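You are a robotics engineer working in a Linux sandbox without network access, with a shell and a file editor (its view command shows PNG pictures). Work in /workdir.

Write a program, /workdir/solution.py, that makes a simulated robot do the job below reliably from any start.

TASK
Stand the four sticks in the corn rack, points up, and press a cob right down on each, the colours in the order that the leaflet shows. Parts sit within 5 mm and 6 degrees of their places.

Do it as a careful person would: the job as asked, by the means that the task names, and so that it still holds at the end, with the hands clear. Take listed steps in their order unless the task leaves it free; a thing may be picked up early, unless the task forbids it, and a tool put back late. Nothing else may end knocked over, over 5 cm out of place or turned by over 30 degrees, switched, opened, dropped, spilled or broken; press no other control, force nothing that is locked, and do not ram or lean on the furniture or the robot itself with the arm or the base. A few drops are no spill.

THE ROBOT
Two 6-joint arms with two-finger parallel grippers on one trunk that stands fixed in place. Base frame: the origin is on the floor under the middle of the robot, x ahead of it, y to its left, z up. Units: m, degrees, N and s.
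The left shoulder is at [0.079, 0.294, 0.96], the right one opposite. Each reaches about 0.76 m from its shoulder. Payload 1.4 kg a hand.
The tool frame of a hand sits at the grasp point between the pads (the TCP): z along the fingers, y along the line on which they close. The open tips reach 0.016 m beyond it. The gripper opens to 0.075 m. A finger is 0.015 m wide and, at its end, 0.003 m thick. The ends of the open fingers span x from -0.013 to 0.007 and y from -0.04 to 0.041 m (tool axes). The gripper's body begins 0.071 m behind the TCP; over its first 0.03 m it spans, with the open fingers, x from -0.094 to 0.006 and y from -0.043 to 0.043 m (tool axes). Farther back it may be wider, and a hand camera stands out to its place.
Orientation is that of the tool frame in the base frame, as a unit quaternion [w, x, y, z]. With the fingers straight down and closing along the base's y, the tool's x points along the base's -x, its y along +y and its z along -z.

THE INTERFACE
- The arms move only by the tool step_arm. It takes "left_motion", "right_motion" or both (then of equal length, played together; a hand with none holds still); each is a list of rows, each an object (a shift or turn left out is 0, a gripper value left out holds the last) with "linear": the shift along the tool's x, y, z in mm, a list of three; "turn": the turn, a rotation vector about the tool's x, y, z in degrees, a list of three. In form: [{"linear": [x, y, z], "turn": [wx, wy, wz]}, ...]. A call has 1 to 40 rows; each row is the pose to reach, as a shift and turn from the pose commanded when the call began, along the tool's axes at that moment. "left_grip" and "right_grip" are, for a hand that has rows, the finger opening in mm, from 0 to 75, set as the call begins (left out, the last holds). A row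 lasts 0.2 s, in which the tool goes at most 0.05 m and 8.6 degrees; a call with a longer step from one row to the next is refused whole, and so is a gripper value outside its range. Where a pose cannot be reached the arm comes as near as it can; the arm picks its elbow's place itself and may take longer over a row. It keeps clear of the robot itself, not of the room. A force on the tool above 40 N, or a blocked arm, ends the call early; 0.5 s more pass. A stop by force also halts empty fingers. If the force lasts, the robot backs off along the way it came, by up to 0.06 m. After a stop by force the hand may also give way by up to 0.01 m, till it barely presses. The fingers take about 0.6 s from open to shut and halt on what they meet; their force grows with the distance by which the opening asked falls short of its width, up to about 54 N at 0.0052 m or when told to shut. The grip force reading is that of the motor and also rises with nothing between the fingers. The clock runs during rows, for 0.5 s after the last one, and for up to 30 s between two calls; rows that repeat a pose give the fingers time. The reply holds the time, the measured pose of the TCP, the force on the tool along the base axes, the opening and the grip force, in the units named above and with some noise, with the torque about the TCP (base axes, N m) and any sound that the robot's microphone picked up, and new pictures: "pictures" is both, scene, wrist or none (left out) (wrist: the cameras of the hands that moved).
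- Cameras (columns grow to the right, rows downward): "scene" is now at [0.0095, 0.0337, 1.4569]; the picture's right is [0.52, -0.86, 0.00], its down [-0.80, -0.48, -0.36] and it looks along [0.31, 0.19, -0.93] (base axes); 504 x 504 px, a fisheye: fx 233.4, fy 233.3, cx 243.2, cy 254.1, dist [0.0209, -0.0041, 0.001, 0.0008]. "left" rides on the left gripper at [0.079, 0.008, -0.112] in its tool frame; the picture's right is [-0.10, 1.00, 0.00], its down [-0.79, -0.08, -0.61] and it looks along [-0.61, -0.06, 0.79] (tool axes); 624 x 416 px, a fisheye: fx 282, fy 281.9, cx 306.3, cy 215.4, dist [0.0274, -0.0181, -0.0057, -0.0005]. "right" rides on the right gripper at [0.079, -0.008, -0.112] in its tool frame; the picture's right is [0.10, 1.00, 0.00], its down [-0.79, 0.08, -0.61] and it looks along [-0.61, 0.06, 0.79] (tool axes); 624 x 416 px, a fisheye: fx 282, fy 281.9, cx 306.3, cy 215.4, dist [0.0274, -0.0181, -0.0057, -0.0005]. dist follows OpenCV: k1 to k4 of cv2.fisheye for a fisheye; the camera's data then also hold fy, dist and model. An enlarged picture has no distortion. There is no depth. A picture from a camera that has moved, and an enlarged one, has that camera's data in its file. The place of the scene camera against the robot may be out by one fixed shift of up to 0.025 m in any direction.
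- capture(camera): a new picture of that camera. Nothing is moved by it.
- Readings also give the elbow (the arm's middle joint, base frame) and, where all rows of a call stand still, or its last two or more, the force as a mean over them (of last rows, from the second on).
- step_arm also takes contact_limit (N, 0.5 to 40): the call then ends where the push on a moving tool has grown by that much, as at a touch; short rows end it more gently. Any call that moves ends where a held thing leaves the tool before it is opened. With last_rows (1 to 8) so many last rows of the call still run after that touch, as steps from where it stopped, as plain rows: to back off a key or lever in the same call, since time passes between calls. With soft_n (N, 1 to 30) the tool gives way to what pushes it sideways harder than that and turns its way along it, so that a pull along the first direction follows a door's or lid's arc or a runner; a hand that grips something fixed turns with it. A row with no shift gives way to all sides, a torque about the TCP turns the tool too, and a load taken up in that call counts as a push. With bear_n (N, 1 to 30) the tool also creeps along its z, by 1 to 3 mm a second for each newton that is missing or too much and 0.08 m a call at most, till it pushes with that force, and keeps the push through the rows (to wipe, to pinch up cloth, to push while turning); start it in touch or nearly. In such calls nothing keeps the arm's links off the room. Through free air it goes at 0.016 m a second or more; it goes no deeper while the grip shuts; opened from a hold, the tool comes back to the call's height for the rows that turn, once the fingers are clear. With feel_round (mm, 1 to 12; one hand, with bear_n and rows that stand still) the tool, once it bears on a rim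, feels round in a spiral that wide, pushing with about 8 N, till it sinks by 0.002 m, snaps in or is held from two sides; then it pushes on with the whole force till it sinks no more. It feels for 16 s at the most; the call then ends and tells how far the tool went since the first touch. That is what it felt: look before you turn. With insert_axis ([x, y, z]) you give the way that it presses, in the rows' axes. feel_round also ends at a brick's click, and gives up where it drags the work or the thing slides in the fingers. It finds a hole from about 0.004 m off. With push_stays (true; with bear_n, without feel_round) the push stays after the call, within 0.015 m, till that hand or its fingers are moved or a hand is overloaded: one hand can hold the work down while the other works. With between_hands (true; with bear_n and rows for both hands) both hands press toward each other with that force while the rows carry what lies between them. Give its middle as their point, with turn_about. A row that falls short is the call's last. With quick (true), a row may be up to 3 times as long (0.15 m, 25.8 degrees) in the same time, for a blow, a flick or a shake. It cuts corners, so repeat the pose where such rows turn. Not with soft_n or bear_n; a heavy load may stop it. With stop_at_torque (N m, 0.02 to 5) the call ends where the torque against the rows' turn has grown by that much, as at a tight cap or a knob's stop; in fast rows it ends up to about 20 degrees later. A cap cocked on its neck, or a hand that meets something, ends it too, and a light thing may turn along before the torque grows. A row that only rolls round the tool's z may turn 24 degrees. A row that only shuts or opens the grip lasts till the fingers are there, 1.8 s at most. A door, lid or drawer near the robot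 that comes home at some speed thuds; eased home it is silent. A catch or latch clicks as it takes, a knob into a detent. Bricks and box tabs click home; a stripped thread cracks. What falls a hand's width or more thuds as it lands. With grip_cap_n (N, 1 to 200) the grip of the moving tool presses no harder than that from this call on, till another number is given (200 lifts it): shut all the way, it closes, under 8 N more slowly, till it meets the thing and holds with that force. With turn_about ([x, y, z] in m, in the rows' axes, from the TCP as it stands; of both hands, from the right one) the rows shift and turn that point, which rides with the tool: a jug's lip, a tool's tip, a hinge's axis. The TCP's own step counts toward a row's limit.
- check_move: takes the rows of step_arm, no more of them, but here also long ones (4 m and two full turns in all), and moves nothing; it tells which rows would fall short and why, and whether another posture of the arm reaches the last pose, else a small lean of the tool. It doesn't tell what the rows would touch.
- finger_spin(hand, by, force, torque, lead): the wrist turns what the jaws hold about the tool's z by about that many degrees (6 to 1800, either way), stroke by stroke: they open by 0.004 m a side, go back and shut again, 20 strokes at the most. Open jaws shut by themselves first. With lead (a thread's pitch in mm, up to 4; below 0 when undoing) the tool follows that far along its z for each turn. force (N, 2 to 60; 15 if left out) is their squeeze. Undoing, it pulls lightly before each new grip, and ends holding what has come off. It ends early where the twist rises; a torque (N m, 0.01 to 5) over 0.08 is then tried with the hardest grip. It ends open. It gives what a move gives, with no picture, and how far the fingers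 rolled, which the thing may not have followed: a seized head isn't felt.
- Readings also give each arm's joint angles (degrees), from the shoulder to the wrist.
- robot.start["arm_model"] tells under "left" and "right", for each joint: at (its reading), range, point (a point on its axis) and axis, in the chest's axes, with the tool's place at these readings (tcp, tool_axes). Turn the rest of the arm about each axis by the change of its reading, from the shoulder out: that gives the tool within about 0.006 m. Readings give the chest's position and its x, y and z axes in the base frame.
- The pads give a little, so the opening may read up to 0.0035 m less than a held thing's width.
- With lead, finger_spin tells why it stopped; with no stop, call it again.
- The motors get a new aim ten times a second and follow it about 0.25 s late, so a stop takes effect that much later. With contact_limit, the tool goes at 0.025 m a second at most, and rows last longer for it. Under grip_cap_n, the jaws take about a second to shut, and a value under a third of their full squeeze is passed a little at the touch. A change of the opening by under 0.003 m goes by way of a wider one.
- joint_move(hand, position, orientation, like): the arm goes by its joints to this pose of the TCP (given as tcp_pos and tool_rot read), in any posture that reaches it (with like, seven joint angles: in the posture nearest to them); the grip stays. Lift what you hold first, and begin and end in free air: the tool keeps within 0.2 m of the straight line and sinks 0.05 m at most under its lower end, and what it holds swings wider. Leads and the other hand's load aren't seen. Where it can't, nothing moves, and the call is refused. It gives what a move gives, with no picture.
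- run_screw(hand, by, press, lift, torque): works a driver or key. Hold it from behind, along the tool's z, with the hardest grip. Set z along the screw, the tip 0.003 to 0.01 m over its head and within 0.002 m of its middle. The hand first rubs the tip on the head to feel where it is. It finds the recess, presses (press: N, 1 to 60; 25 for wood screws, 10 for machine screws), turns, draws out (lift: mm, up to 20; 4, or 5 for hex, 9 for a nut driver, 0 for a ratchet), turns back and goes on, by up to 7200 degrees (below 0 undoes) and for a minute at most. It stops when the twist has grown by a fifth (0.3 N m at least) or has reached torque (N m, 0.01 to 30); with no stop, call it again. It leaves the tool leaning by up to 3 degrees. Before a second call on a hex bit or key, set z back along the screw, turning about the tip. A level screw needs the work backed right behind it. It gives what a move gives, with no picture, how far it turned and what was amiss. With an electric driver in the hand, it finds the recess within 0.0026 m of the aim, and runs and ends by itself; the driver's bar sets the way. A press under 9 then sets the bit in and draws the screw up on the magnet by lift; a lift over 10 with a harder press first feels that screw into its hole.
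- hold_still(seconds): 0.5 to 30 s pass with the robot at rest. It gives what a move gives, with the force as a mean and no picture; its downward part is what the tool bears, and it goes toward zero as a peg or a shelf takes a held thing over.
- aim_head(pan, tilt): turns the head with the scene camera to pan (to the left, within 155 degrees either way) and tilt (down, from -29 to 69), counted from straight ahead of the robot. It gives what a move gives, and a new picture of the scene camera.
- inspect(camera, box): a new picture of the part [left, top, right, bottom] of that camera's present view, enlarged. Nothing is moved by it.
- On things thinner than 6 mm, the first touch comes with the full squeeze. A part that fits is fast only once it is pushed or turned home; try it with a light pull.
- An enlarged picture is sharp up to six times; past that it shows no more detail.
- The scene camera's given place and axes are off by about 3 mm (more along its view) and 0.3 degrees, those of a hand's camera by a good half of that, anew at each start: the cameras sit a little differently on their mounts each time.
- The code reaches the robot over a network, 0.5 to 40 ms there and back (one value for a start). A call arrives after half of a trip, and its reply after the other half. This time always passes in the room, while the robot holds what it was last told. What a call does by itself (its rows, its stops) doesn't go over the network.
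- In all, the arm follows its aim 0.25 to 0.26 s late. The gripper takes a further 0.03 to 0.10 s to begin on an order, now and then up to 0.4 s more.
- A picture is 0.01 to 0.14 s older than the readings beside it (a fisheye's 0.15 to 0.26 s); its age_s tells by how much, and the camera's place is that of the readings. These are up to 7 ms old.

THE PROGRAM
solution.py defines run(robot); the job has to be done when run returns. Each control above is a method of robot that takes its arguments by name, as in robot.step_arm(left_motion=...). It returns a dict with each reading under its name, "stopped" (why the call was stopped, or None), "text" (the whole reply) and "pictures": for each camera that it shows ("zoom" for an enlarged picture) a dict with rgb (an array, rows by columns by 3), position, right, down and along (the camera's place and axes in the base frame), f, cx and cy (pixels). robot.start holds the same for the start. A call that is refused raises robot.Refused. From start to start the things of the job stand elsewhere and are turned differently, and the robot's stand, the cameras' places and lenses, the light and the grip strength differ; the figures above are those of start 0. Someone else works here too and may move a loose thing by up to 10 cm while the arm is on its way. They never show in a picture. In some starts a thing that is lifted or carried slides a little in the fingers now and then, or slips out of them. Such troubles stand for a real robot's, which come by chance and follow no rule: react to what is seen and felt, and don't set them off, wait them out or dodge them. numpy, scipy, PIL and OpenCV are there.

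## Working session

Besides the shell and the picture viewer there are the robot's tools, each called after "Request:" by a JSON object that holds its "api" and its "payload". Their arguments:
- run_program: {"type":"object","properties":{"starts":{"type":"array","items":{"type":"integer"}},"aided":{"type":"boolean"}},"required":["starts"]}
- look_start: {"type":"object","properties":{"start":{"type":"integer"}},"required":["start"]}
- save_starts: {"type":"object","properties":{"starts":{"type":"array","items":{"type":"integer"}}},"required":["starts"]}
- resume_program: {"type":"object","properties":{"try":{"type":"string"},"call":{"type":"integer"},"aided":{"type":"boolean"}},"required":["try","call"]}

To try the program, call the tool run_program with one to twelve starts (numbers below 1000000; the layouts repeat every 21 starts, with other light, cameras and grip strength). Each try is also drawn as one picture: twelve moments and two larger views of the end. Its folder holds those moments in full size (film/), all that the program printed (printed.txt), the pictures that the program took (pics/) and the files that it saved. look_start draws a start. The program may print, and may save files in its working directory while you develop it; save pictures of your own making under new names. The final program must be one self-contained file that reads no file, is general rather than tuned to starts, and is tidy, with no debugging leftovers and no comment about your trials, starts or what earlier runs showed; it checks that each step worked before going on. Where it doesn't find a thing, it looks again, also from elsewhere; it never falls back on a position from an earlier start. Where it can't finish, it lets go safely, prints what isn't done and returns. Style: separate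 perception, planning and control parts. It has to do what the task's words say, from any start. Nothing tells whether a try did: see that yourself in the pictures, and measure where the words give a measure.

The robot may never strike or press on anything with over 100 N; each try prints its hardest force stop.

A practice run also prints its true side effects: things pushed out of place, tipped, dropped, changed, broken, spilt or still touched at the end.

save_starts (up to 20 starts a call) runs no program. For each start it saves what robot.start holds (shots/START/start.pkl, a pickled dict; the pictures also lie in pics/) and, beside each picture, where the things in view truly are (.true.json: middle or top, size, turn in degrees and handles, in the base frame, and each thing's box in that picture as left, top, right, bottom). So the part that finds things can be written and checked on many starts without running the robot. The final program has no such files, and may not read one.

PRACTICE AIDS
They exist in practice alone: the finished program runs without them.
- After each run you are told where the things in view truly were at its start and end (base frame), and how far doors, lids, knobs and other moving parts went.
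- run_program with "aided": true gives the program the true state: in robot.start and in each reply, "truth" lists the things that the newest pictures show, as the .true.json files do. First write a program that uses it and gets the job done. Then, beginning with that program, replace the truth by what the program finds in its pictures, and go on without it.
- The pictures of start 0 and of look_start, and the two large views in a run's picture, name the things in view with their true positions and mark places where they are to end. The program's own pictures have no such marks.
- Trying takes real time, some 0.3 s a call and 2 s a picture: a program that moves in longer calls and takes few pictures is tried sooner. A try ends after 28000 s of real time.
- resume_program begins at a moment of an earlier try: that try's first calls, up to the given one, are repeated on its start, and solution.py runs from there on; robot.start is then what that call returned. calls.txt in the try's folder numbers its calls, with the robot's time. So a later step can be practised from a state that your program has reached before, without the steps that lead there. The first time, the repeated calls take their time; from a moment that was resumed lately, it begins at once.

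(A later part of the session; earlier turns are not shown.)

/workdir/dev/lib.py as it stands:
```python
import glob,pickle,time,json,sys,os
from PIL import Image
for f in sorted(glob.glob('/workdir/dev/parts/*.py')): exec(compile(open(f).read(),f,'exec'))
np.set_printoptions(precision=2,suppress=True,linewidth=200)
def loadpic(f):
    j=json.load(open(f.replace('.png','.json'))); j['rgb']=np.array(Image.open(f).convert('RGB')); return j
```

```bash
cd /workdir/dev; cat parts/70_scout.py
```

```text
# ======================================================================================
# Control: looking round and moving about
# ======================================================================================

TABLE_AREA = np.array([[0.35, 0.45, TABLE_HEIGHT_GUESS], [0.9, -0.4, TABLE_HEIGHT_GUESS]])
RACK_SPACE = np.r_[RACK_CORNERS, RACK_HOLES + (COB.seat + COB.length) * Z]
SEARCH_SPOTS = np.array([(x, y, TABLE_HEIGHT_GUESS) for x in (0.42, 0.7) for y in (0.3, 0.0, -0.3)])
SEARCH_RADIUS = 0.215
LYING_HEIGHT = {STICK: 0.015, COB: 0.024}       # of the axis over the table, roughly
HEAD_TURNS = np.array([[0, 48], [15, 42], [-15, 54]]) * DEG
SURVEY_LOOKS = 7


def square(middle, radius):
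    return middle + radius * heading(np.arange(4) * np.pi / 2)


class Site:
    """What is known of the table, and the robot's ways of finding it out and of getting about."""

    def __init__(self, body):
        self.body, self.calibration = body, body.calibration
        self.sides = (-0.42, 0.6)
        self.leaflet, self.order = None, None
        self.lying = []
        self.placed = {}        # the parts that stand in the rack, by shape and number of the hole

    @property
    def rack(self):
        return self.calibration.rack()

    def hole(self, number):
        return apply(self.rack, RACK_HOLES[number])

    def wanted(self, shape, number):
        """The part that belongs at a hole, as it should stand."""
        colour = "wood" if shape is STICK else self.order[number]
        return Part(shape, part_pose(self.hole(number) + shape.seat * Z, Z), colour)

    def empty_holes(self):
        return [number for number in HOLE_NUMBERS if (STICK, number) not in self.placed]

    def room(self, hand=None, without=(), headroom=0.0):
        """The room as it is for one arm, or with no arm in it."""
        boxes = [(self.rack @ pose_of(RACK_HEIGHT / 2 * Z), np.r_[RACK_HALF, RACK_HEIGHT / 2])]
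        if self.leaflet is not None:
            boxes.append((self.leaflet @ pose_of([0, LEAFLET_SIZE[1] / 2, -0.1]), np.r_[LEAFLET_SIZE / 2, 0.1] + 0.008))
        parts = [part for part in self.lying + list(self.placed.values()) if part not in without]
        return Room(self.rack[2, 3] + headroom, self.sides, boxes, parts, hand and self.body.balls(OTHER[hand]))

    def hidden(self, view, part, points):
        """Which points of a part the arms or other things hide from a view."""
        itself = [other for other in self.room().parts if np.linalg.norm(other.middle - part.middle) < 0.03]
        hidden = self.room(without=itself).hides(view.eye, points)
        for hand in HANDS:
            arm = arm_balls(hand, self.body.joints(hand), self.body.opening(hand))
            hidden |= hidden_by_balls(view.eye, points, *arm)
        return hidden

    # ---- moving about

    def check_move(self, hand, stopped):
        if self.body.load[hand] and not self.body.holds(hand):
            part, self.body.load[hand] = self.body.load[hand].part, None
            self.body.relax(hand)
            raise Trouble(f"the {part} has slipped out of the {hand} hand")
        if stopped:
            raise Trouble(f"the {hand} arm was stopped ({stopped})")

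    def go_to_any(self, hand, postures, headroom=0.0):
        """Take an arm to the first of these postures that has a free path; returns whether one has."""
        body, room = self.body, self.room(hand, headroom=headroom)
        for q in postures:
            if np.abs(body.joints(hand) - q).max() < 1.5 * DEG:
                return True
            for berth in (0.0, 0.03, 0.07):
                wary = replace(room, other_arm=(room.other_arm[0], room.other_arm[1] + berth))
                path = plan_path(wary, hand, body.joints(hand), q, body.opening(hand), body.load[hand])
                if path is None:
                    break
                if body.can_follow(hand, path):
                    self.check_move(hand, body.follow(hand, path))
                    return True
        return False

    def go(self, hand, q, headroom=0.0):
        if not self.go_to_any(hand, [q], headroom):
            raise Trouble(f"no free path for the {hand} arm")

    def glide(self, hand, pose, stride=0.02):
        self.check_move(hand, self.body.glide(hand, pose, stride))

    def draw_back(self, hand):
        body = self.body
        self.glide(hand, plan_retreat(self.room(hand), hand, body.pose(hand), body.opening(hand), body.load[hand]))

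    def park(self, *hands, headroom=0.0):
        """Take arms out of the way; one that is hemmed in goes last."""
        hands = sorted(hands, key=lambda hand: np.abs(self.body.joints(hand) - PARK[hand]).sum())
        for hand in [hand for hand in hands if not self.go_to_any(hand, [PARK[hand]], headroom)]:
            if not self.go_to_any(hand, [PARK[hand]]):
                self.draw_back(hand)
                self.go(hand, PARK[hand])

    # ---- the first survey

    def survey(self):
        """Find the rack, the leaflet and the parts, and calibrate the robot on the rack."""
        self.park(*HANDS, headroom=0.1)
        for pan, tilt in HEAD_TURNS:
            self.body.turn_head(pan, tilt)
            overview = self.body.look("scene", TABLE_AREA, margin=0.0)
            if self.find_rack(overview) and self.find_leaflet(overview):
                break
        else:
            raise Trouble("the rack or the leaflet is not in sight")
        beside = self.body.look("scene", square(np.array([self.rack[0, 3], -0.5, self.rack[2, 3]]), 0.22))
        self.sides = (right_edge(beside, self.rack[:3, 3]) + 0.02, self.sides[1])
        for hand in HANDS:
            self.calibrate(hand)
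        if label_side([sight for sight, _ in self.calibration.sights]) < 0:
            self.calibration.turn_rack_round()
        self.calibration.settle()
        self.find_leaflet(self.body.place(overview))
        self.search_table()

    def find_rack(self, overview):
        rough = spot_rack(overview, self.rack[2, 3])
        if rough is None:
            return False
        if rough[:3, 0] @ self.rack[:3, 0] < 0:
            rough = rough @ spun(np.pi)
        trial = copy.deepcopy(self.calibration)
        trial.restart_rack(rough)
        view = self.body.look("scene", apply(rough, RACK_CORNERS))
        sight = sight_rack(view, rough, trial.doubt_against_rack(view), self.empty_holes())
        if sight is None or not trial.learn(sight):
            return False
        self.calibration = self.body.calibration = trial
        self.placed = {place: self.wanted(*place) for place in self.placed}
        return True

    def find_leaflet(self, overview):
        leaflet = find_leaflet(overview, self.rack)
        if leaflet is None:
            return False
        self.leaflet = leaflet
        last_picture = np.array([[0.25, 0, 0], [0.5, 0.45, 0]]) * np.r_[LEAFLET_SIZE, 0]
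        for corners, margin in ((last_picture, 0.2), (LEAFLET_CORNERS, 0.05)):
            self.order = self.order or read_order(self.body.look("scene", apply(leaflet, corners), margin), leaflet)
        return self.order is not None

    def tour(self, hand, count):
        """Take a hand's camera to one place after another from which it sees the rack."""
        self.body.grip(hand, WIDE_OPEN)
        for q in survey_postures(self.room(hand, headroom=0.03), hand, self.rack, count):
            if self.go_to_any(hand, [q], headroom=0.05):
                yield
        self.park(hand, headroom=0.05)

    def calibrate(self, hand):
        learned = 0
        for count in (SURVEY_LOOKS, 2 * SURVEY_LOOKS):
            for _ in self.tour(hand, count):
                view = self.body.look(hand, apply(self.rack, RACK_CORNERS), margin=0.3)
                sight = sight_rack(view, self.rack, view.doubt)
                learned += sight is not None and self.calibration.learn(sight)
            if learned >= 4:
                return
        raise Trouble(f"the {hand} camera cannot make out the rack")

    # ---- the rack and what stands in it

    def look_at_rack(self, camera):
        """A view of the rack and all that it may hold, with the marks of the rack's edges if they are found."""
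        view = self.body.look(camera, apply(self.rack, RACK_SPACE), margin=0.05)
        sight = sight_rack(view, self.rack, view.doubt, self.empty_holes())
        return view, sight and replace(sight.marks, points=apply(self.rack, sight.marks.points))

    def fit_standing(self, part, looks):
        """The fit of a part that should stand in the rack, or None if it is not seen there."""
        fit = Fit([view for view, _ in looks], [Guess(part, standing_doubt(part.shape))], self.hidden,
                  {v: marks for v, (_, marks) in enumerate(looks) if marks})
        return fit if fit.agreement(0) > 0.6 else None

    def check_rack(self):
        if rack_strays(self.body.look("scene", apply(self.rack, RACK_SPACE), margin=0.05), self.rack, self.leaflet):
            raise Trouble("the rack has been moved")

    def follow_rack(self):
        """A look at the rack with the scene camera, after finding it anew if it has moved."""
        view, marks = self.look_at_rack("scene")
        if marks and np.percentile(np.abs(marks.misses(view, view.pose)), 85) < 2.0:
            return view, marks
        for pan, tilt in HEAD_TURNS:
            self.body.turn_head(pan, tilt)
            if self.find_rack(self.body.look("scene", TABLE_AREA, margin=0.0)):
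                return self.look_at_rack("scene")
        raise Trouble("the rack is not in sight")

    def take_stock(self, unsure):
        """Check what stands in the rack, and look for a part at the unsure place too.

        Returns, for each place, how far the part that stands there is seen to be off it.
        """
        look, offsets = self.follow_rack(), {}
        places = [place for place in self.placed if place[0] is COB or (COB, place[1]) not in self.placed]
        for place in places + [unsure] * (unsure is not None and unsure not in self.placed):
            part = self.wanted(*place)
            fit = self.fit_standing(part, [look])
            if fit is None and place in self.placed:
                fit = self.look_closer(part)
            self.placed.pop(place, None)
            if fit is not None:
                self.placed[place], offsets[place] = part, fit.offset(0)
        return offsets

    def look_closer(self, part):
        """Fit a standing part from the hands' cameras; None if they don't see it either."""
        for hand in HANDS:
            if self.body.load[hand] is None:
                for _ in self.tour(hand, 3):
                    if fit := self.fit_standing(part, [self.look_at_rack(hand)]):
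                        self.park(hand)
                        return fit
        return None

    # ---- lying parts

    def parts_in(self, view, colour, around, radius):
        """The lying parts of a colour that a view shows near a point."""
        height = self.rack[2, 3] + LYING_HEIGHT[shape_of(colour)]
        parts = []
        for spotted in spot_parts(view, colour, np.r_[around[:2], height], radius):
            line = np.linspace(view.eye, spotted.middle, 300)
            if any(distance_to_part(line, part).min() < 0.004 for part in self.placed.values()):
                continue
            on_top = view.on_level(view.project(spotted.middle), self.hole(0)[2] + spotted.shape.radius)
            if np.all(np.abs(apply(inverse(self.rack), on_top)[:2]) < RACK_HALF):
                spotted.pose = shifted(spotted.pose, on_top - spotted.middle)
            parts.append(confirm_part(view, spotted, self.hidden))
        return [part for part in parts if part]

    def search_near(self, around, camera="scene"):
        """Bring up to date which parts lie near a point."""
        around = np.r_[around[:2], self.rack[2, 3] + 0.02]
        view = self.body.look(camera, square(around, SEARCH_RADIUS + 0.04), margin=0.0)
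        away = [part.colour for part in self.placed.values() if part.shape is COB]
        away += [load.part.colour for load in self.body.load.values() if load and load.part.shape is COB]
        for colour in ["wood"] * bool(self.empty_holes()) + [colour for colour in COB_COLOURS if colour not in away]:
            found = self.parts_in(view, colour, around, SEARCH_RADIUS)
            reach = SEARCH_RADIUS - 0.03 if camera == "scene" else 0.0
            self.lying = found + [part for part in self.lying if part.colour != colour or (
                np.linalg.norm(part.middle - around) > reach
                and all(np.linalg.norm(part.middle - new.middle) > 0.02 for new in found))]

    def search_table(self):
        self.lying = []
        for spot in SEARCH_SPOTS:
            self.search_near(spot)

    def searches(self):
        """Look over the table again and again, from ever other places."""
        for pan, tilt in HEAD_TURNS[::-1]:
            self.body.turn_head(pan, tilt)
            self.search_table()
            yield
        for hand in HANDS:
            self.body.grip(hand, WIDE_OPEN)
            for spot in SEARCH_SPOTS[SIGN[hand] * SEARCH_SPOTS[:, 1] >= 0]:
                if self.go_to_any(hand, overhead_postures(self.room(hand), hand, spot), headroom=0.04):
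                    self.search_near(spot, hand)
                    yield
            self.park(hand)

    def known(self, colour):
        """The lying parts of a colour: those on the rack first, then from left to right, the doubtful ones last."""
        best = sorted((part for part in self.lying if part.colour == colour), key=lambda part: -part.merit)
        best = best[:len(self.empty_holes()) if colour == "wood" else 1]
        return sorted(best, key=lambda part: (part.merit < 0.75 * best[0].merit, part.middle[2] < self.hole(0)[2],
                                              -part.middle[1]))

    def find(self, colour):
        """The lying parts of a colour, freshly seen."""
        if self.known(colour):
            self.search_near(self.known(colour)[0].middle)
        if not self.known(colour) and not any(self.known(colour) for _ in self.searches()):
            raise Trouble(f"no {name_of(colour)} is in sight")
        self.park(*HANDS)
        return self.known(colour)
```

```bash
cd /workdir/dev; cat parts/80_job.py
```

```text
# ======================================================================================
# Control: the job
# ======================================================================================

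ATTEMPTS = 8                        # for each part
PUSHES = {STICK: (4.0,), COB: (9.0, 11.0, 13.0)}        # in N; a cob gets the next one till it snaps home
RIGHT_DOWN = 0.004                  # a part seen higher than this over its place is not right down


@dataclass
class Aim:
    """What the cameras tell of the way into a hole or on to a stick, by the working arm's readings."""
    mouth: np.ndarray           # the point at which the held part's foot has to enter
    home: np.ndarray            # where its foot has to end
    up: np.ndarray
    doubt: float                # of the foot's place beside the mouth


def poised(tool, seat, foot, axis):
    """The tool pose, near this one, that holds a part with its foot at a point and along an axis."""
    part = tool @ seat
    return pose_of(foot, swing(part[:3, 2], axis) @ part[:3, :3]) @ inverse(seat)


class Job:
    """Takes the parts, one after the other, from where they lie to their places."""

    def __init__(self, robot):
        self.body = Body(robot)
        self.site = Site(self.body)
        self.origin = None              # the part last picked up, as it lay
        self.pressed = set()            # the places of the cobs that are right down
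        self.attempts = Counter()       # by place

    def left_to_do(self):
        """The places, as shape and number of the hole, that are not done yet."""
        return ([(STICK, number) for number in self.site.empty_holes()]
                + [(COB, number) for number in HOLE_NUMBERS if (COB, number) not in self.pressed])

    def next_place(self):
        return next(iter(self.left_to_do()), None)

    def holder(self):
        return next((hand for hand in HANDS if self.body.load[hand]), None)

    def do(self):
        self.site.survey()
        self.work()

    def work(self):
        """Fill the places in their order, with a look at the result after each; a step that fails is tried again."""
        place, failed = self.next_place(), False
        while place and self.attempts[place] < ATTEMPTS:
            self.attempts[place] += 1
            try:
                if failed:
                    self.recover(place)
                if place == self.next_place():
                    self.supply(*place)
                    self.site.park(*HANDS)
                    self.review(None)
                place, failed = self.next_place(), False
            except (Trouble, np.linalg.LinAlgError) as trouble:
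                print(f"{place[0].name} {place[1] + 1}: {trouble}")
                failed = True

    def review(self, unsure):
        """Look at the rack; a cob that is not seen right down has to be done again."""
        offsets = self.site.take_stock(unsure)
        self.pressed = {place for place in self.pressed if place in offsets and offsets[place][2] < RIGHT_DOWN}

    def get_clear(self):
        """Take the hands out of any tight spot, an empty one first, and park them."""
        body = self.body
        for hand in sorted(HANDS, key=lambda hand: body.load[hand] is not None):
            if not body.holds(hand):
                body.load[hand] = None
                body.relax(hand)
                if body.opening(hand) < 0.05:
                    body.grip(hand, body.opening(hand) + 0.015)
            if self.site.room(hand).clearance(hand, body.joints(hand), body.opening(hand), body.load[hand]) < 0.015:
                self.site.draw_back(hand)
        self.site.park(*HANDS)

    def recover(self, place):
        """After a failed step, find out anew where everything is."""
        self.get_clear()
        self.review(None if self.holder() else place)
        self.site.search_table()
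        if self.holder() and (self.attempts[place] % 3 == 0 or place != self.next_place()):
            self.lay_down(self.holder())

    def wind_up(self):
        """Leave the hands empty and clear, and tell what is not done."""
        try:
            self.get_clear()
            if self.holder():
                self.lay_down(self.holder())
        except Trouble as trouble:
            print(trouble)
        for shape, number in self.left_to_do():
            print(f"not done: {shape.name} {number + 1}")

    def supply(self, shape, number):
        """Bring the right part to its place at a hole."""
        site, wanted = self.site, self.site.wanted(shape, number)
        if (shape, number) in site.placed:
            return self.press_again(number)
        stick = [site.placed[STICK, number]] if shape is COB else []
        if self.holder() is None:
            self.fetch(wanted, stick, whim=0.4 * (self.attempts[shape, number] // 3))
        route = Route(site.room(without=stick), shape, wanted.pose)
        for _ in range(3):
            hand = self.holder()
            grip = inverse(self.body.load[hand].seat)[None]
            if route.direct(hand, grip)[0] + 0.2 > route.onward(hand, grip).max():
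                break
            self.pass_over(hand, route)
        return self.set_in(self.holder(), number, wanted, stick)

    # ---- picking up and laying down

    def fetch(self, wanted, stick, whim):
        site = self.site
        for part in site.find(wanted.colour):
            route = Route(site.room(without=stick + [part]), part.shape, wanted.pose)
            hand, grip = plan_pick(site.room(without=[part]), part, route, whim)
            if hand:
                return self.pick(hand, part, grip)
        raise Trouble(f"the {wanted} is out of reach")

    def close_on(self, hand, part):
        """Shut the fingers; if they don't find the part between them, open them again."""
        self.body.grip(hand, 0.0)
        if not 1.1 * part.shape.radius < self.body.opening(hand) < 2 * part.shape.radius + 0.004:
            self.body.grip(hand, HANDLING[part.shape].opening)
            raise Trouble(f"the {hand} hand missed the {part}")

    def reach(self, hand, tool):
        """Take the open fingers straight to a pose round a part; returns how far they stay from it."""
        body, ahead = self.body, tool[:3, 2]
        self.site.glide(hand, backed(tool, 0.045))
        missing = body.approach(hand, backed(tool, 0.035), ahead, 0.0015)
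        body.feed(hand, (0.033 + missing @ ahead) * ahead, stride=0.007)
        return np.linalg.norm(body.creep(hand, tool, 0.002, rounds=3))

    def pick(self, hand, part, grip):
        body, site, opening = self.body, self.site, HANDLING[part.shape].opening
        body.grip(hand, WIDE_OPEN)
        site.go(hand, solve_joints(hand, backed(part.pose @ grip, STAND_OFF)))
        seen = site.parts_in(body.look(hand, part.ends, margin=0.3), part.colour, part.middle, 0.022)
        seen = [other for other in seen if other.axis @ part.axis > 0.97]
        if not seen:
            raise Trouble(f"the {part} is not where it was")
        part.pose = max(seen, key=lambda other: other.merit).pose
        body.grip(hand, opening)
        if self.reach(hand, above_table(part.pose @ grip, opening, site.rack[2, 3])) > 0.008:
            raise Trouble(f"something keeps the {hand} hand from the {part}")
        self.close_on(hand, part)
        site.lying.remove(part)
        self.origin = replace(part)
        body.set_load(hand, Load(part, inverse(body.pose(hand)) @ part.pose))
        site.draw_back(hand)
        self.look_at_load(hand, [hand])

    def lay_down(self, hand):
        body, site, load = self.body, self.site, self.body.load[hand]
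        tool = plan_lay_down(site.room(hand), hand, load, self.origin)
        site.go(hand, solve_joints(hand, shifted(tool, HOVER * Z)))
        site.glide(hand, tool, stride=0.008)
        site.lying.append(body.held(hand))
        body.set_load(hand, None)
        body.grip(hand, HANDLING[load.part.shape].opening)
        site.draw_back(hand)
        site.park(hand)

    # ---- held parts

    def fit_load(self, hand, views, others=(), anchors=None):
        """Fit a hand's load, and other parts, to views of which the first is that hand's; its seat is renewed."""
        self.site.check_move(hand, None)
        load = self.body.load[hand]
        for looseness in (1.0, 3.0):
            guess = Guess(replace(self.body.held(hand)), held_doubt(load.seat, looseness), hand)
            fit = Fit(views, list(others) + [guess], self.site.hidden, anchors)
            if fit.agreement(len(others), 0) > 0.6:
                load.seat = inverse(self.body.pose(hand)) @ fit.as_seen(0, fit.part_pose(len(others)))
                return fit
        raise Trouble(f"the {load.part} in the {hand} hand cannot be made out")

    def look_at_load(self, hand, cameras):
        ends = self.body.held(hand).ends
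        return self.fit_load(hand, [self.body.look(camera, ends, margin=0.25) for camera in cameras])

    def pass_over(self, giver, route):
        body, site, taker = self.body, self.site, OTHER[giver]
        load = body.load[giver]
        part, opening = load.part, HANDLING[load.part.shape].opening
        place = np.array([np.clip(self.origin.middle[0] + 0.04, 0.42, 0.52), 0.0, site.rack[2, 3] + 0.17])
        q, grip = plan_hand_over(site.room(), giver, load, route, place)
        site.park(taker)
        site.go(giver, q)
        body.grip(taker, WIDE_OPEN)
        site.go(taker, solve_joints(taker, backed(body.held(giver).pose @ grip, STAND_OFF)))
        fit = self.look_at_load(giver, [giver, taker])
        if fit.agreement(0, 1) < 0.6:
            raise Trouble(f"the {taker} hand does not see the {part}")
        if hand_gaps(part.shape, inverse(load.seat), grip) < 0.003:
            raise Trouble(f"the {part} has slid too far to be passed as planned")
        pose, giving = fit.as_seen(1, fit.part_pose(0)), body.pose(giver)
        body.grip(taker, opening)
        if self.reach(taker, pose @ grip) > 0.006 or np.linalg.norm(difference(giving, body.pose(giver))[:3]) > 0.006:
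            raise Trouble(f"the hands are in each other's way at the {part}")
        site.check_move(giver, None)
        self.close_on(taker, part)
        body.set_load(giver, None)
        body.set_load(taker, Load(part, inverse(body.pose(taker)) @ pose))
        body.grip(giver, opening)
        site.draw_back(giver)
        self.look_at_load(taker, [taker, giver])

    # ---- setting in

    def take_aim(self, hand, number, stick, cameras):
        """Measure the held part against its hole, or against its stick."""
        body, site = self.body, self.site
        part, hole = body.held(hand), site.hole(number)
        sought = np.r_[part.ends, [hole + 0.02 * Z * (1 if stick else -1)]]
        views = [body.look(camera, sought, margin=0.12) for camera in cameras]
        if stick:
            fit = self.fit_load(hand, views, [Guess(stick[0], pose_doubt(0.001, 2 * DEG, -STICK.seat / 2))])
        else:
            marks = {v: find_hole(view, hole) for v, view in enumerate(views)}
            fit = self.fit_load(hand, views, anchors={v: found for v, found in marks.items() if found})

        def mouth(state=None):
            return apply(fit.part_pose(0, state), STICK.length * Z) if stick else hole

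        home = apply(fit.part_pose(0), -STICK.seat / 2 * Z) - STICK.seat / 2 * Z if stick else hole
        doubt = fit.doubt_of(lambda state: (fit.part_pose(len(stick), state)[:3, 3] - mouth(state))[:2])
        frame = fit.as_seen(0, np.eye(4))
        return Aim(apply(frame, mouth()), apply(frame, home + part.shape.seat * Z), frame[:3, 2],
                   np.sqrt(np.trace(doubt)))

    def post_watch(self, hand, number, stick, eyes):
        """Send the other hand to where it sees the hole, or the stick's point, from another side than these eyes."""
        body, site, helper = self.body, self.site, OTHER[hand]
        mouth = site.hole(number) + (STICK.length + STICK.seat if stick else 0.0) * Z
        load = body.load[hand]
        stages = [poised(body.pose(hand), load.seat, mouth + height * Z, Z) for height in (0.03, 0.0, -0.04)]
        balls = [arm_balls(hand, solve_joints(hand, stage), WIDE_OPEN) for stage in stages]
        room = replace(site.room(without=stick), other_arm=tuple(map(np.concatenate, zip(*balls))))
        wanted = mouth + np.outer(np.linspace(-0.08 if stick else 0, load.part.shape.length, 14), Z)
        body.grip(helper, WIDE_OPEN)
        site.go_to_any(helper, watch_postures(room, helper, mouth + np.outer([0.002, 0.012], Z), wanted, eyes))

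    def line_up(self, hand, number, stick):
        """Bring the held part's foot just over its hole, or over its stick's point."""
        body, load = self.body, self.body.load[hand]
        tolerance = 0.0012 if stick else 0.0007
        cameras = [hand, OTHER[hand]]
        eyes = [apply(body.pose(hand), CAMERA_SEAT[hand])]
        self.post_watch(hand, number, stick, eyes)
        self.site.check_rack()
        doubts = 0
        for _ in range(8):
            aim = self.take_aim(hand, number, stick, cameras)
            part = body.held(hand)
            offset = part.at(0) - aim.mouth
            height, aside = offset @ aim.up, np.linalg.norm(np.cross(offset, aim.up))
            sure = aim.doubt < tolerance
            if sure and aside < 2 * tolerance and height < 0.009 and angle_between(part.axis, aim.up) < 2 * DEG:
                return aim
            if not sure and height < 0.018:
                doubts += 1
                if doubts == 1:
                    cameras.append("scene")
                else:
                    eyes.append(apply(body.pose(OTHER[hand]), CAMERA_SEAT[OTHER[hand]]))
                    self.post_watch(hand, number, stick, eyes)
            over = aim.mouth + (0.006 if aim.doubt < 0.002 else 0.012) * aim.up
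            body.approach(hand, poised(body.pose(hand), load.seat, over, aim.up), -aim.up, tolerance)
        raise Trouble(f"the {load.part} cannot be lined up")

    def enter(self, hand, aim):
        """Feed the part's foot in at the mouth; if it lands beside it, lift it again."""
        body, seat = self.body, self.body.load[hand].seat
        over = poised(body.pose(hand), seat, aim.mouth + 0.004 * aim.up, aim.up)
        body.approach(hand, over, -aim.up, 0.0004, rounds=4)
        short = -body.feed(hand, -0.016 * aim.up, stride=0.002) @ aim.up
        self.site.check_move(hand, None)
        if short > 0.006:
            self.site.glide(hand, shifted(over, 0.008 * aim.up), stride=0.01)
        return short <= 0.006

    def press(self, hand):
        """Push the held part down; returns whether it was heard to snap home."""
        body, load, snaps = self.body, self.body.load[hand], self.body.snaps
        for force in PUSHES[load.part.shape]:
            if body.snaps == snaps:
                body.push(hand, -force * Z, load.seat[:3, 3])
        return body.snaps > snaps

    def set_in(self, hand, number, wanted, stick):
        body, site, load = self.body, self.site, self.body.load[hand]
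        tools, scores = best_placing(site.room(without=stick), hand, inverse(load.seat)[None], wanted.shape, wanted.pose)
        if scores[0] <= 0:
            raise Trouble(f"the {hand} hand cannot bring the {wanted} to its place")
        site.park(OTHER[hand])
        site.go(hand, solve_joints(hand, shifted(tools[0], HOVER * Z)))
        for _ in range(6):
            aim = self.line_up(hand, number, stick)
            if self.enter(hand, aim):
                break
        else:
            raise Trouble(f"the {wanted} does not go in")
        home = poised(body.pose(hand), load.seat, aim.home, aim.up)
        body.feed(hand, home[:3, 3] - body.pose(hand)[:3, 3])
        snapped = self.press(hand)
        if not snapped and (body.held(hand).at(0) - aim.home) @ aim.up > 0.006:
            site.glide(hand, shifted(home, 0.052 * aim.up), stride=0.008)
            raise Trouble(f"the {wanted} does not go right down")
        site.placed[wanted.shape, number] = wanted
        body.load[hand] = None
        if stick and snapped:
            self.pressed.add((COB, number))
        body.grip(hand, HANDLING[wanted.shape].opening)
        site.draw_back(hand)

    def press_again(self, number):
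        """Take hold of a cob that is on its stick already, and press it down."""
        body, site = self.body, self.site
        cob = site.placed[COB, number]
        room = site.room(without=[cob, site.placed[STICK, number]])
        route = Route(room, COB, cob.pose)
        hand = max(HANDS, key=lambda hand: route.direct(hand, route.grips).max())
        grip = route.grips[route.direct(hand, route.grips).argmax()]
        tools, scores = best_placing(room, hand, grip[None], COB, cob.pose)
        if scores[0] <= 0:
            raise Trouble(f"the {cob} is out of reach")
        body.grip(hand, WIDE_OPEN)
        site.go(hand, solve_joints(hand, backed(tools[0], STAND_OFF)))
        fit = site.fit_standing(cob, [site.look_at_rack(hand), site.look_at_rack("scene")])
        if fit is None:
            raise Trouble(f"the {cob} is not seen on its stick")
        body.grip(hand, HANDLING[COB].opening)
        if self.reach(hand, shifted(tools[0], fit.offset(0))) > 0.008:
            raise Trouble(f"something keeps the {hand} hand from the {cob}")
        self.close_on(hand, cob)
        body.load[hand] = Load(cob, inverse(tools[0]) @ cob.pose)
        self.press(hand)
        body.load[hand] = None
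        self.pressed.add((COB, number))
        body.grip(hand, HANDLING[COB].opening)
        site.draw_back(hand)


def run(robot):
    job = Job(robot)
    try:
        job.do()
    except Trouble as trouble:
        print(trouble)
    job.wind_up()
```

```bash
cd /workdir/dev; cat dbg.py build.sh ld.py; cat stack.py lastpics.py; ls
```

```text
# ---------------------------------------------------------------- development only
import pickle, time, traceback
from PIL import Image
np.set_printoptions(precision=1,suppress=True,linewidth=220)
LOG=open('log.txt','w'); NFIT=[0]; CALLS=[0]; T0=time.time(); JOB=[None]
def log(*a): print('%d %.0fs'%(CALLS[0],JOB[0].body.reply['time_s'] if JOB[0] else 0),*a,file=LOG,flush=True)
_print=print
def print(*a,**k):
    if 'file' not in k: log('PRINT',*a)
    _print(*a,**k)
class Spy:
    def __init__(s,r): s.r=r; s.start=r.start; s.Refused=r.Refused; s.truth=[]
    def __getattr__(s,n):
        def f(**k):
            o=getattr(s.r,n)(**k); CALLS[0]+=1
            if n=='inspect': s.truth=o.get('truth',[])
            if n=='check_move' and ('short' in o['text'] or CALLS[0]<4): log('  CHECK:',re.sub(r'(, \d+)+','..',o['text'])[:200])
            if o.get('stopped'): log('  STOPPED:',o['stopped'])
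            if 'sound' in o['text'].lower() or 'heard' in o['text'].lower(): log('  SOUND:',[l for l in o['text'].split('\n') if 'sound' in l.lower() or 'heard' in l.lower()])
            return o
        return f
def draw_pts(im,px,col,r=1):
    for p in px:
        if np.all(np.abs(p)<3000): cv2.circle(im,tuple(int(round(a*8)) for a in p),int(r*8),col,1,cv2.LINE_AA,3)
def show_fit(fit,v):
    view=fit.views[v]; im=view.raw.astype(np.uint8).copy(); label=view.camera
    for g,G in enumerate(fit.guesses):
        c0=inverse(G.part.pose)@view.pose; draw_pts(im,view.project(outline(view,G.part.shape,c0,60)[0],c0),(0,128,255),0.7)
        c=fit.camera(v,g); draw_pts(im,view.project(outline(view,G.part.shape,c,120)[0],c),(255,0,255),0.7)
        S=fit.silhouettes.get((v,g))
        if S: draw_pts(im,S.marks.pixels,(0,255,0),0.5)
        label+=' %.2f'%fit.agreement(g,v)
    if v in fit.anchors: draw_pts(im,fit.anchors[v].pixels[:1],(255,255,0),3)
    cv2.putText(im,label,(5,25),0,0.8,(0,255,255),2); return cv2.resize(im,(520,520*im.shape[0]//im.shape[1]))[:520]
_Fit=Fit.__init__
def _fit(self,views,guesses,hidden,anchors=None):
    _Fit(self,views,guesses,hidden,anchors)
    if all(v.camera=='scene' for v in views) and abs(guesses[0].part.axis[2])<0.5: return
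    NFIT[0]+=1; ims=[show_fit(self,v) for v in range(len(views))]; h=min(i.shape[0] for i in ims)
    Image.fromarray(np.concatenate([i[:h] for i in ims],1)).save('fit%03d.jpg'%NFIT[0],quality=85)
    log('    fit%03d'%NFIT[0],[v.camera[0]+'*'*(k in self.anchors) for k,v in enumerate(views)],*['%s agree %s moved %s'%(G.part,' '.join('%.2f'%self.agreement(g,v) for v in range(len(views))),self.roots[g]@self.state[6*g:6*g+6]*([1000]*3+[57]*3)) for g,G in enumerate(guesses)],
        'views',*[(self.roots[len(guesses)+v]@self.state[6*(len(guesses)+v):][:6])*([1000]*3+[57]*3) for v in range(len(views)) if len(views)>1])
    if KEEP: pickle.dump((views,guesses,anchors,{h:(JOB[0].body.joints(h),JOB[0].body.opening(h)) for h in HANDS},JOB[0].site.room()),open('fit%03d.pkl'%NFIT[0],'wb'))
Fit.__init__=_fit
def short(a):
    if isinstance(a,(str,int,Part)): return str(a)
    return '.'
def traced(cls,name,after=None):
    f=getattr(cls,name)
    def g(self,*a,**k):
        if not after: log(name,*map(short,a))
        r=f(self,*a,**k)
        if after: log('  '+name,*map(short,a),'->',after(self,r,*a))
        return r
    setattr(cls,name,g)
def near_truth(job,part):
    T=[t for t in job.body.robot.truth if part.shape.name in t['name'] and 'corn' in t['name']]
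    if not T: return ''
    t=min(T,key=lambda t:np.linalg.norm(t['centre']-part.middle)); return 'truth %s tilt %s'%(t['centre'],t['tilt'])
for n in ('pick','pass_over','set_in','recover','lay_down','press_again'): traced(Job,n)
for n in ('look_closer','find_rack','search_table'): traced(Site,n)
traced(Job,'press',lambda s,r,h:r)
traced(Site,'take_stock',lambda s,r,u:'rack %s '%(s.rack[:2,3]*1000)+' '.join('%s%d %s'%(k[0].name,k[1],v*1000) for k,v in r.items()))
_confirm=confirm_part
def confirm_part(view,spotted,hidden):
    r=_confirm(view,spotted,hidden)
    if view.camera!='scene': log('    confirm',view.camera,spotted,r and '%s merit %.2f'%(r.middle*1000,r.merit))
    return r
_learn=Calibration.learn
def learn(self,sight):
    r=_learn(self,sight); LEARNT.append('%s%s%.0f'%(sight.view.camera[0],'+' if r else '-',self.cost)); return r
Calibration.learn=learn; LEARNT=[]
traced(Job,'close_on',lambda s,r,h,p:'%.4f'%s.body.opening(h))
def _aim(s,r,h,*a):
    p=s.body.held(h); return 'offset %s tilt %.1f doubt %.2f grip %s %s'%((p.at(0)-r.mouth)*1000,angle_between(p.axis,r.up)/DEG,r.doubt*1000,inverse(s.body.load[h].seat)[:3,3]*1000,near_truth(s,p))
traced(Job,'take_aim',_aim); traced(Job,'enter',lambda s,r,*a:r)
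traced(Body,'creep',lambda s,r,*a:'%s F %s'%(r*1000,np.array(s.reply[a[0]+'_force'])))
_play=Body.play; INAP=[0]
def play(self,hand,aims,**k):
    r=_play(self,hand,aims,**k)
    if np.ndim(INAP[0]): MISS.append((INAP[0][:3,3]-self.pose(hand)[:3,3])*1000)
    return r
Body.play=play; _approach=Body.approach; MISS=[]
def approach(self,hand,pose,*a,**k):
    INAP[0]=pose; MISS.clear(); r=_approach(self,hand,pose,*a,**k); INAP[0]=0; log('  approach',hand,*MISS); return r
Body.approach=approach
traced(Body,'feed',lambda s,r,*a:'%s F %s'%(r*1000,np.array(s.reply[a[0]+'_force'])))
_follow=Body.follow
def follow(self,hand,way,*a,**k):
    r=_follow(self,hand,way,*a,**k); q=self.read_joints(hand)
    if VERBOSE: log('   follow',hand,len(way),'miss',(forward(hand,way[-1])[:3,3]-self.pose(hand)[:3,3])*1000,'aim-est',(self.aim[hand][:3,3]-forward(hand,q+self.lead(hand,q))[:3,3])*1000,'q',q/DEG)
    return r
Body.follow=follow; VERBOSE=False
traced(Body,'push',lambda s,r,h,*a:s.pose(h)[:3,3]*1000)
traced(Site,'survey',lambda s,r:'rack %s yaw %.1f order %s sides %s sights %s\n   %s'%(s.rack[:3,3]*1000,s.calibration.values[45]/DEG,s.order,s.sides,' '.join(LEARNT),[(str(p),(p.middle*1000).astype(int).tolist(),int(np.arctan2(p.axis[1],p.axis[0])/DEG),round(float(p.merit),2)) for p in s.lying]))
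traced(Site,'find',lambda s,r,c:[(p.middle*1000).astype(int).tolist() for p in r])
_supply=Job.supply
def supply(self,shape,number):
    log('supply',shape.name,number,'real %.0fs'%(time.time()-T0))
    robot=self.body.robot; self.body.robot=None; sights=self.site.calibration.sights; self.site.calibration.sights=[]
    pickle.dump((self,CALLS[0]),open('state_%s%d_%d.pkl'%(shape.name,number,CALLS[0]),'wb')); self.body.robot=robot; self.site.calibration.sights=sights
    _supply(self,shape,number)
Job.supply=supply
import copyreg, sys, types
_m=sys.modules['sol']=types.ModuleType('sol')
def _shape(n): return STICK if n=='stick' else COB
copyreg.pickle(Shape,lambda s:(_shape,(s.name,)))
for _c in [c for c in globals().values() if isinstance(c,type) and c.__module__==__name__]+[_shape]: _c.__module__='sol'; setattr(_m,_c.__name__,_c)
KEEP=True; RESUME=None
_init=Job.__init__
def init(self,robot):
    if RESUME:
        job,CALLS[0]=pickle.load(open(RESUME,'rb')); self.__dict__.update(job.__dict__); self.body.robot=robot; self.site.calibration.settle(); self.body.reply={**self.body.reply,**{k:v for k,v in robot.start.items() if k.startswith(('left','right','time'))}}
        Site.survey=lambda s:None
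        for o,k,v in ((self,'pressed',set()),(self,'attempts',Counter()),(self,'origin',None),(self.body,'snaps',0)):
            if not hasattr(o,k): setattr(o,k,v)
    else: _init(self,robot)
    JOB[0]=self
Job.__init__=init
_run=run
def run(robot):
    try: _run(Spy(robot))
    except Exception: log(traceback.format_exc()); raise
    log('end, real %.0fs'%(time.time()-T0))
#!/bin/bash
# build.sh [extra files]: parts + extras -> solution.py
cd /workdir/dev; cat parts/*.py "$@" > ../solution.py; python3 -m py_compile ../solution.py && wc -l ../solution.py
exec(open('/workdir/dev/ov.py').read())
import types,copyreg
_m=sys.modules['sol']=types.ModuleType('sol')
def _shape(n): return STICK if n=='stick' else COB
for _c in [c for c in list(globals().values()) if isinstance(c,type)]+[_shape]: setattr(_m,_c.__name__,_c)
def loadfit(run,n): return pickle.load(open(glob.glob('/workdir/runs/%s*/fit%03d.pkl'%(run,n))[0],'rb'))
import sys,glob
from PIL import Image
# stack.py run:fit ...
ims=[Image.open(glob.glob('/workdir/runs/*%s/fit%03d.jpg'%(a.split(':')[0],int(a.split(':')[1])))[-1] if 0 else sorted(glob.glob('/workdir/runs/*%s/fit%03d.jpg'%(a.split(':')[0],int(a.split(':')[1]))))[-1]) for a in sys.argv[1:]]
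W=Image.new('RGB',(1560,2080)); x=y=0
for im in ims:
    if x+im.width>1560: x=0; y+=520
    W.paste(im,(x,y)); x+=im.width
W.crop((0,0,1560,y+520)).save('/workdir/pics/m1.png')
import json,glob,sys,numpy as np
from PIL import Image
# lastpics.py run hand|scene n [skip]
d=sorted(glob.glob('/workdir/runs/*%s'%sys.argv[1]))[-1]
key=lambda f:int(f.split('/')[-1].split('_')[0])
fs=[f for f in sorted(glob.glob(d+'/pics/*zoom.json'),key=key) if (json.load(open(f))['position'][2]<1.35)==(sys.argv[2]=='hand') or sys.argv[2]=='all']
n=int(sys.argv[3]); skip=int(sys.argv[4]) if len(sys.argv)>4 else 0
fs=fs[len(fs)-n-skip:len(fs)-skip]; print([key(f) for f in fs])
c=4 if n>6 else 3; s=1560//c; W=Image.new('RGB',(1560,s*((n+c-1)//c)))
for i,f in enumerate(fs):
    im=Image.open(f[:-4]+'png').convert('RGB'); im.thumbnail((s,s)); W.paste(im,(s*(i%c),s*(i//c)))
W.save('/workdir/pics/m1.png')
base.py
build.sh
c6.py
cal.pkl
cal2.pkl
calfit.py
calfit2.py
calfit3.py
calfit4.py
calfit5.py
dbg.py
exp1.py
exp2.py
exp3.py
exp4.py
feas.py
kin0.py
lastpics.py
layouts.py
ld.py
lib.py
mont.py
ov.py
parts
parts_v1
parts_v2
plot.py
rackfit0.py
rackfit1.py
scn.py
stack.py
t1.py
t2.py
t_cal.py
t_far.py
t_fit.py
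t_leaf.py
t_lean.py
t_plan.py
t_prof.py
t_spot.py
t_v.py
x5.py
x6.py
x7.py
x8.py
x9.py
x_common.py
```

```bash
cd /workdir/runs; for r in 105 106 107 108 109 110 111 113 114 115 116 117; do echo "== $r $(grep -c . 032_start$r/log.txt) $(tail -1 032_start$r/log.txt)"; grep PRINT 032_start$r/log.txt | cut -c1-110 | awk '{$1="";print}' | head -14; done; du -sh 032* | head -3; cat /workdir/dev/ov.py | head -30
```

```text
== 105 320 1014 1251s end, real 1935s
== 106 285 865 1034s end, real 1596s
== 107 119 375 516s end, real 1078s
 276s PRINT stick 2: the stick is not where it was
 315s PRINT stick 2: the stick is not where it was
 347s PRINT stick 2: the stick is not where it was
 383s PRINT stick 2: the stick is not where it was
 416s PRINT stick 2: the stick is not where it was
 448s PRINT stick 2: the stick is not where it was
 483s PRINT stick 2: the stick is not where it was
 511s PRINT stick 2: the stick is not where it was
 516s PRINT not done: stick 2
 516s PRINT not done: stick 3
 516s PRINT not done: stick 4
 516s PRINT not done: cob 1
 516s PRINT not done: cob 2
 516s PRINT not done: cob 3
== 108 559 1668 2066s lay_down left
 910s PRINT cob 1: the yellow cob cannot be lined up
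 1128s PRINT cob 2: the purple cob cannot be lined up
 1222s PRINT cob 2: the purple cob cannot be lined up
 1405s PRINT cob 2: the purple cob cannot be lined up
 1560s PRINT cob 2: the purple cob cannot be lined up
 1706s PRINT cob 2: the purple cob cannot be lined up
 1863s PRINT cob 2: the purple cob cannot be lined up
 1945s PRINT cob 2: the purple cob cannot be lined up
 2055s PRINT cob 2: the purple cob cannot be lined up
== 109 522 1489 1796s end, real 2912s
 943s PRINT cob 3: the white cob cannot be lined up
 1045s PRINT cob 3: the white cob cannot be lined up
 1184s PRINT cob 3: the white cob cannot be lined up
 1269s PRINT cob 3: the white cob cannot be lined up
 1360s PRINT cob 3: the white cob cannot be lined up
 1513s PRINT cob 3: the white cob cannot be lined up
 1641s PRINT cob 3: the white cob cannot be lined up
 1766s PRINT cob 3: the white cob cannot be lined up
 1796s PRINT not done: cob 3
 1796s PRINT not done: cob 4
== 110 67 182 319s end, real 881s
 88s PRINT stick 1: the stick is out of reach
 117s PRINT stick 1: the stick is out of reach
 148s PRINT stick 1: the stick is out of reach
 174s PRINT stick 1: the stick is out of reach
 198s PRINT stick 1: the stick is out of reach
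 226s PRINT stick 1: the stick is out of reach
 254s PRINT stick 1: the stick is out of reach
 287s PRINT stick 1: the stick is out of reach
 319s PRINT not done: stick 1
 319s PRINT not done: stick 2
 319s PRINT not done: stick 3
 319s PRINT not done: stick 4
 319s PRINT not done: cob 1
 319s PRINT not done: cob 2
== 111 441 1273 1494s end, real 2216s
 808s PRINT cob 2: the purple cob has slipped out of the left hand
 1138s PRINT cob 4: the red cob cannot be lined up
 1229s PRINT cob 4: the red cob cannot be lined up
 1272s PRINT cob 4: the red cob is not where it was
 1332s PRINT cob 4: the hands are in each other's way at the red cob
 1370s PRINT cob 4: the hands are in each other's way at the red cob
== 113 352 931 1083s end, real 1799s
 876s PRINT cob 3: the white cob has slipped out of the left hand
 919s PRINT cob 3: the white cob has slipped out of the left hand
 943s PRINT cob 3: the white cob is not where it was
 972s PRINT cob 3: the white cob is not where it was
 1000s PRINT cob 3: the white cob is not where it was
 1029s PRINT cob 3: the white cob is not where it was
 1053s PRINT cob 3: the white cob is not where it was
 1076s PRINT cob 3: the white cob is not where it was
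 1083s PRINT not done: cob 3
 1083s PRINT not done: cob 4
== 114 544 1739 2069s end, real 2961s
 372s PRINT stick 1: the stick does not go right down
 1192s PRINT cob 2: the right hand does not see the purple cob
 1227s PRINT cob 2: the right hand does not see the purple cob
 1547s PRINT cob 3: the white cob cannot be lined up
 1654s PRINT cob 3: the white cob cannot be lined up
 1794s PRINT cob 3: the white cob cannot be lined up
== 115 356 1134 1348s end, real 1998s
 811s PRINT stick 4: the stick does not go in
== 116 285 875 1046s end, real 1617s
== 117 538 1662 2012s end, real 2871s
 625s PRINT stick 4: the stick in the left hand cannot be made out
 669s PRINT stick 4: the stick in the left hand cannot be made out
 984s PRINT cob 1: the left arm was stopped (joint 4 at its end (1 is at the shoulder)
 1245s PRINT cob 3: the white cob cannot be lined up
 1395s PRINT cob 3: the white cob cannot be lined up
 1530s PRINT cob 3: the white cob cannot be lined up
 1648s PRINT cob 3: the white cob cannot be lined up
 1794s PRINT cob 3: the white cob cannot be lined up
1.3G	032_start105
1.1G	032_start106
296M	032_start107
exec(open('/workdir/dev/lib.py').read())
def mkview(s):
    v=View(s['camera'],s['pic'],s['joints']); v.pose=s['pose']; v.doubt=s['doubt']; return v
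def draw_pts(im,px,col,r=1):
    for p in px:
        if np.all(np.abs(p)<3000): cv2.circle(im,tuple(int(round(a*8)) for a in p),int(r*8),col,1,cv2.LINE_AA,3)
def sheet(ims,cols,size=None,out='/workdir/pics/m1.png'):
    size=size or 1600//cols; rows=(len(ims)+cols-1)//cols; W=np.zeros((rows*size,cols*size,3),np.uint8)
    for i,im in enumerate(ims):
        k=size/max(im.shape[:2]); im=cv2.resize(im,None,fx=k,fy=k,interpolation=cv2.INTER_AREA); W[i//cols*size:i//cols*size+im.shape[0],i%cols*size:i%cols*size+im.shape[1]]=im[:size,:size]
    Image.fromarray(W).save(out)
def show_fit(fit,v,label=''):
    view=fit.views[v]; im=view.raw.astype(np.uint8).copy()
    for g,G in enumerate(fit.guesses):
        c0=inverse(G.part.pose)@view.pose; draw_pts(im,view.project(outline(view,G.part.shape,c0,60)[0],c0),(0,128,255),0.7)
        c=fit.camera(v,g); draw_pts(im,view.project(outline(view,G.part.shape,c,120)[0],c),(255,0,255),0.7)
        S=fit.silhouettes.get((v,g))
        if S: draw_pts(im,S.marks.pixels,(0,255,0),0.5)
        label+=' %.2f'%fit.agreement(g,v)
    cv2.putText(im,label,(5,25),0,0.8,(0,255,255),2); return im
```

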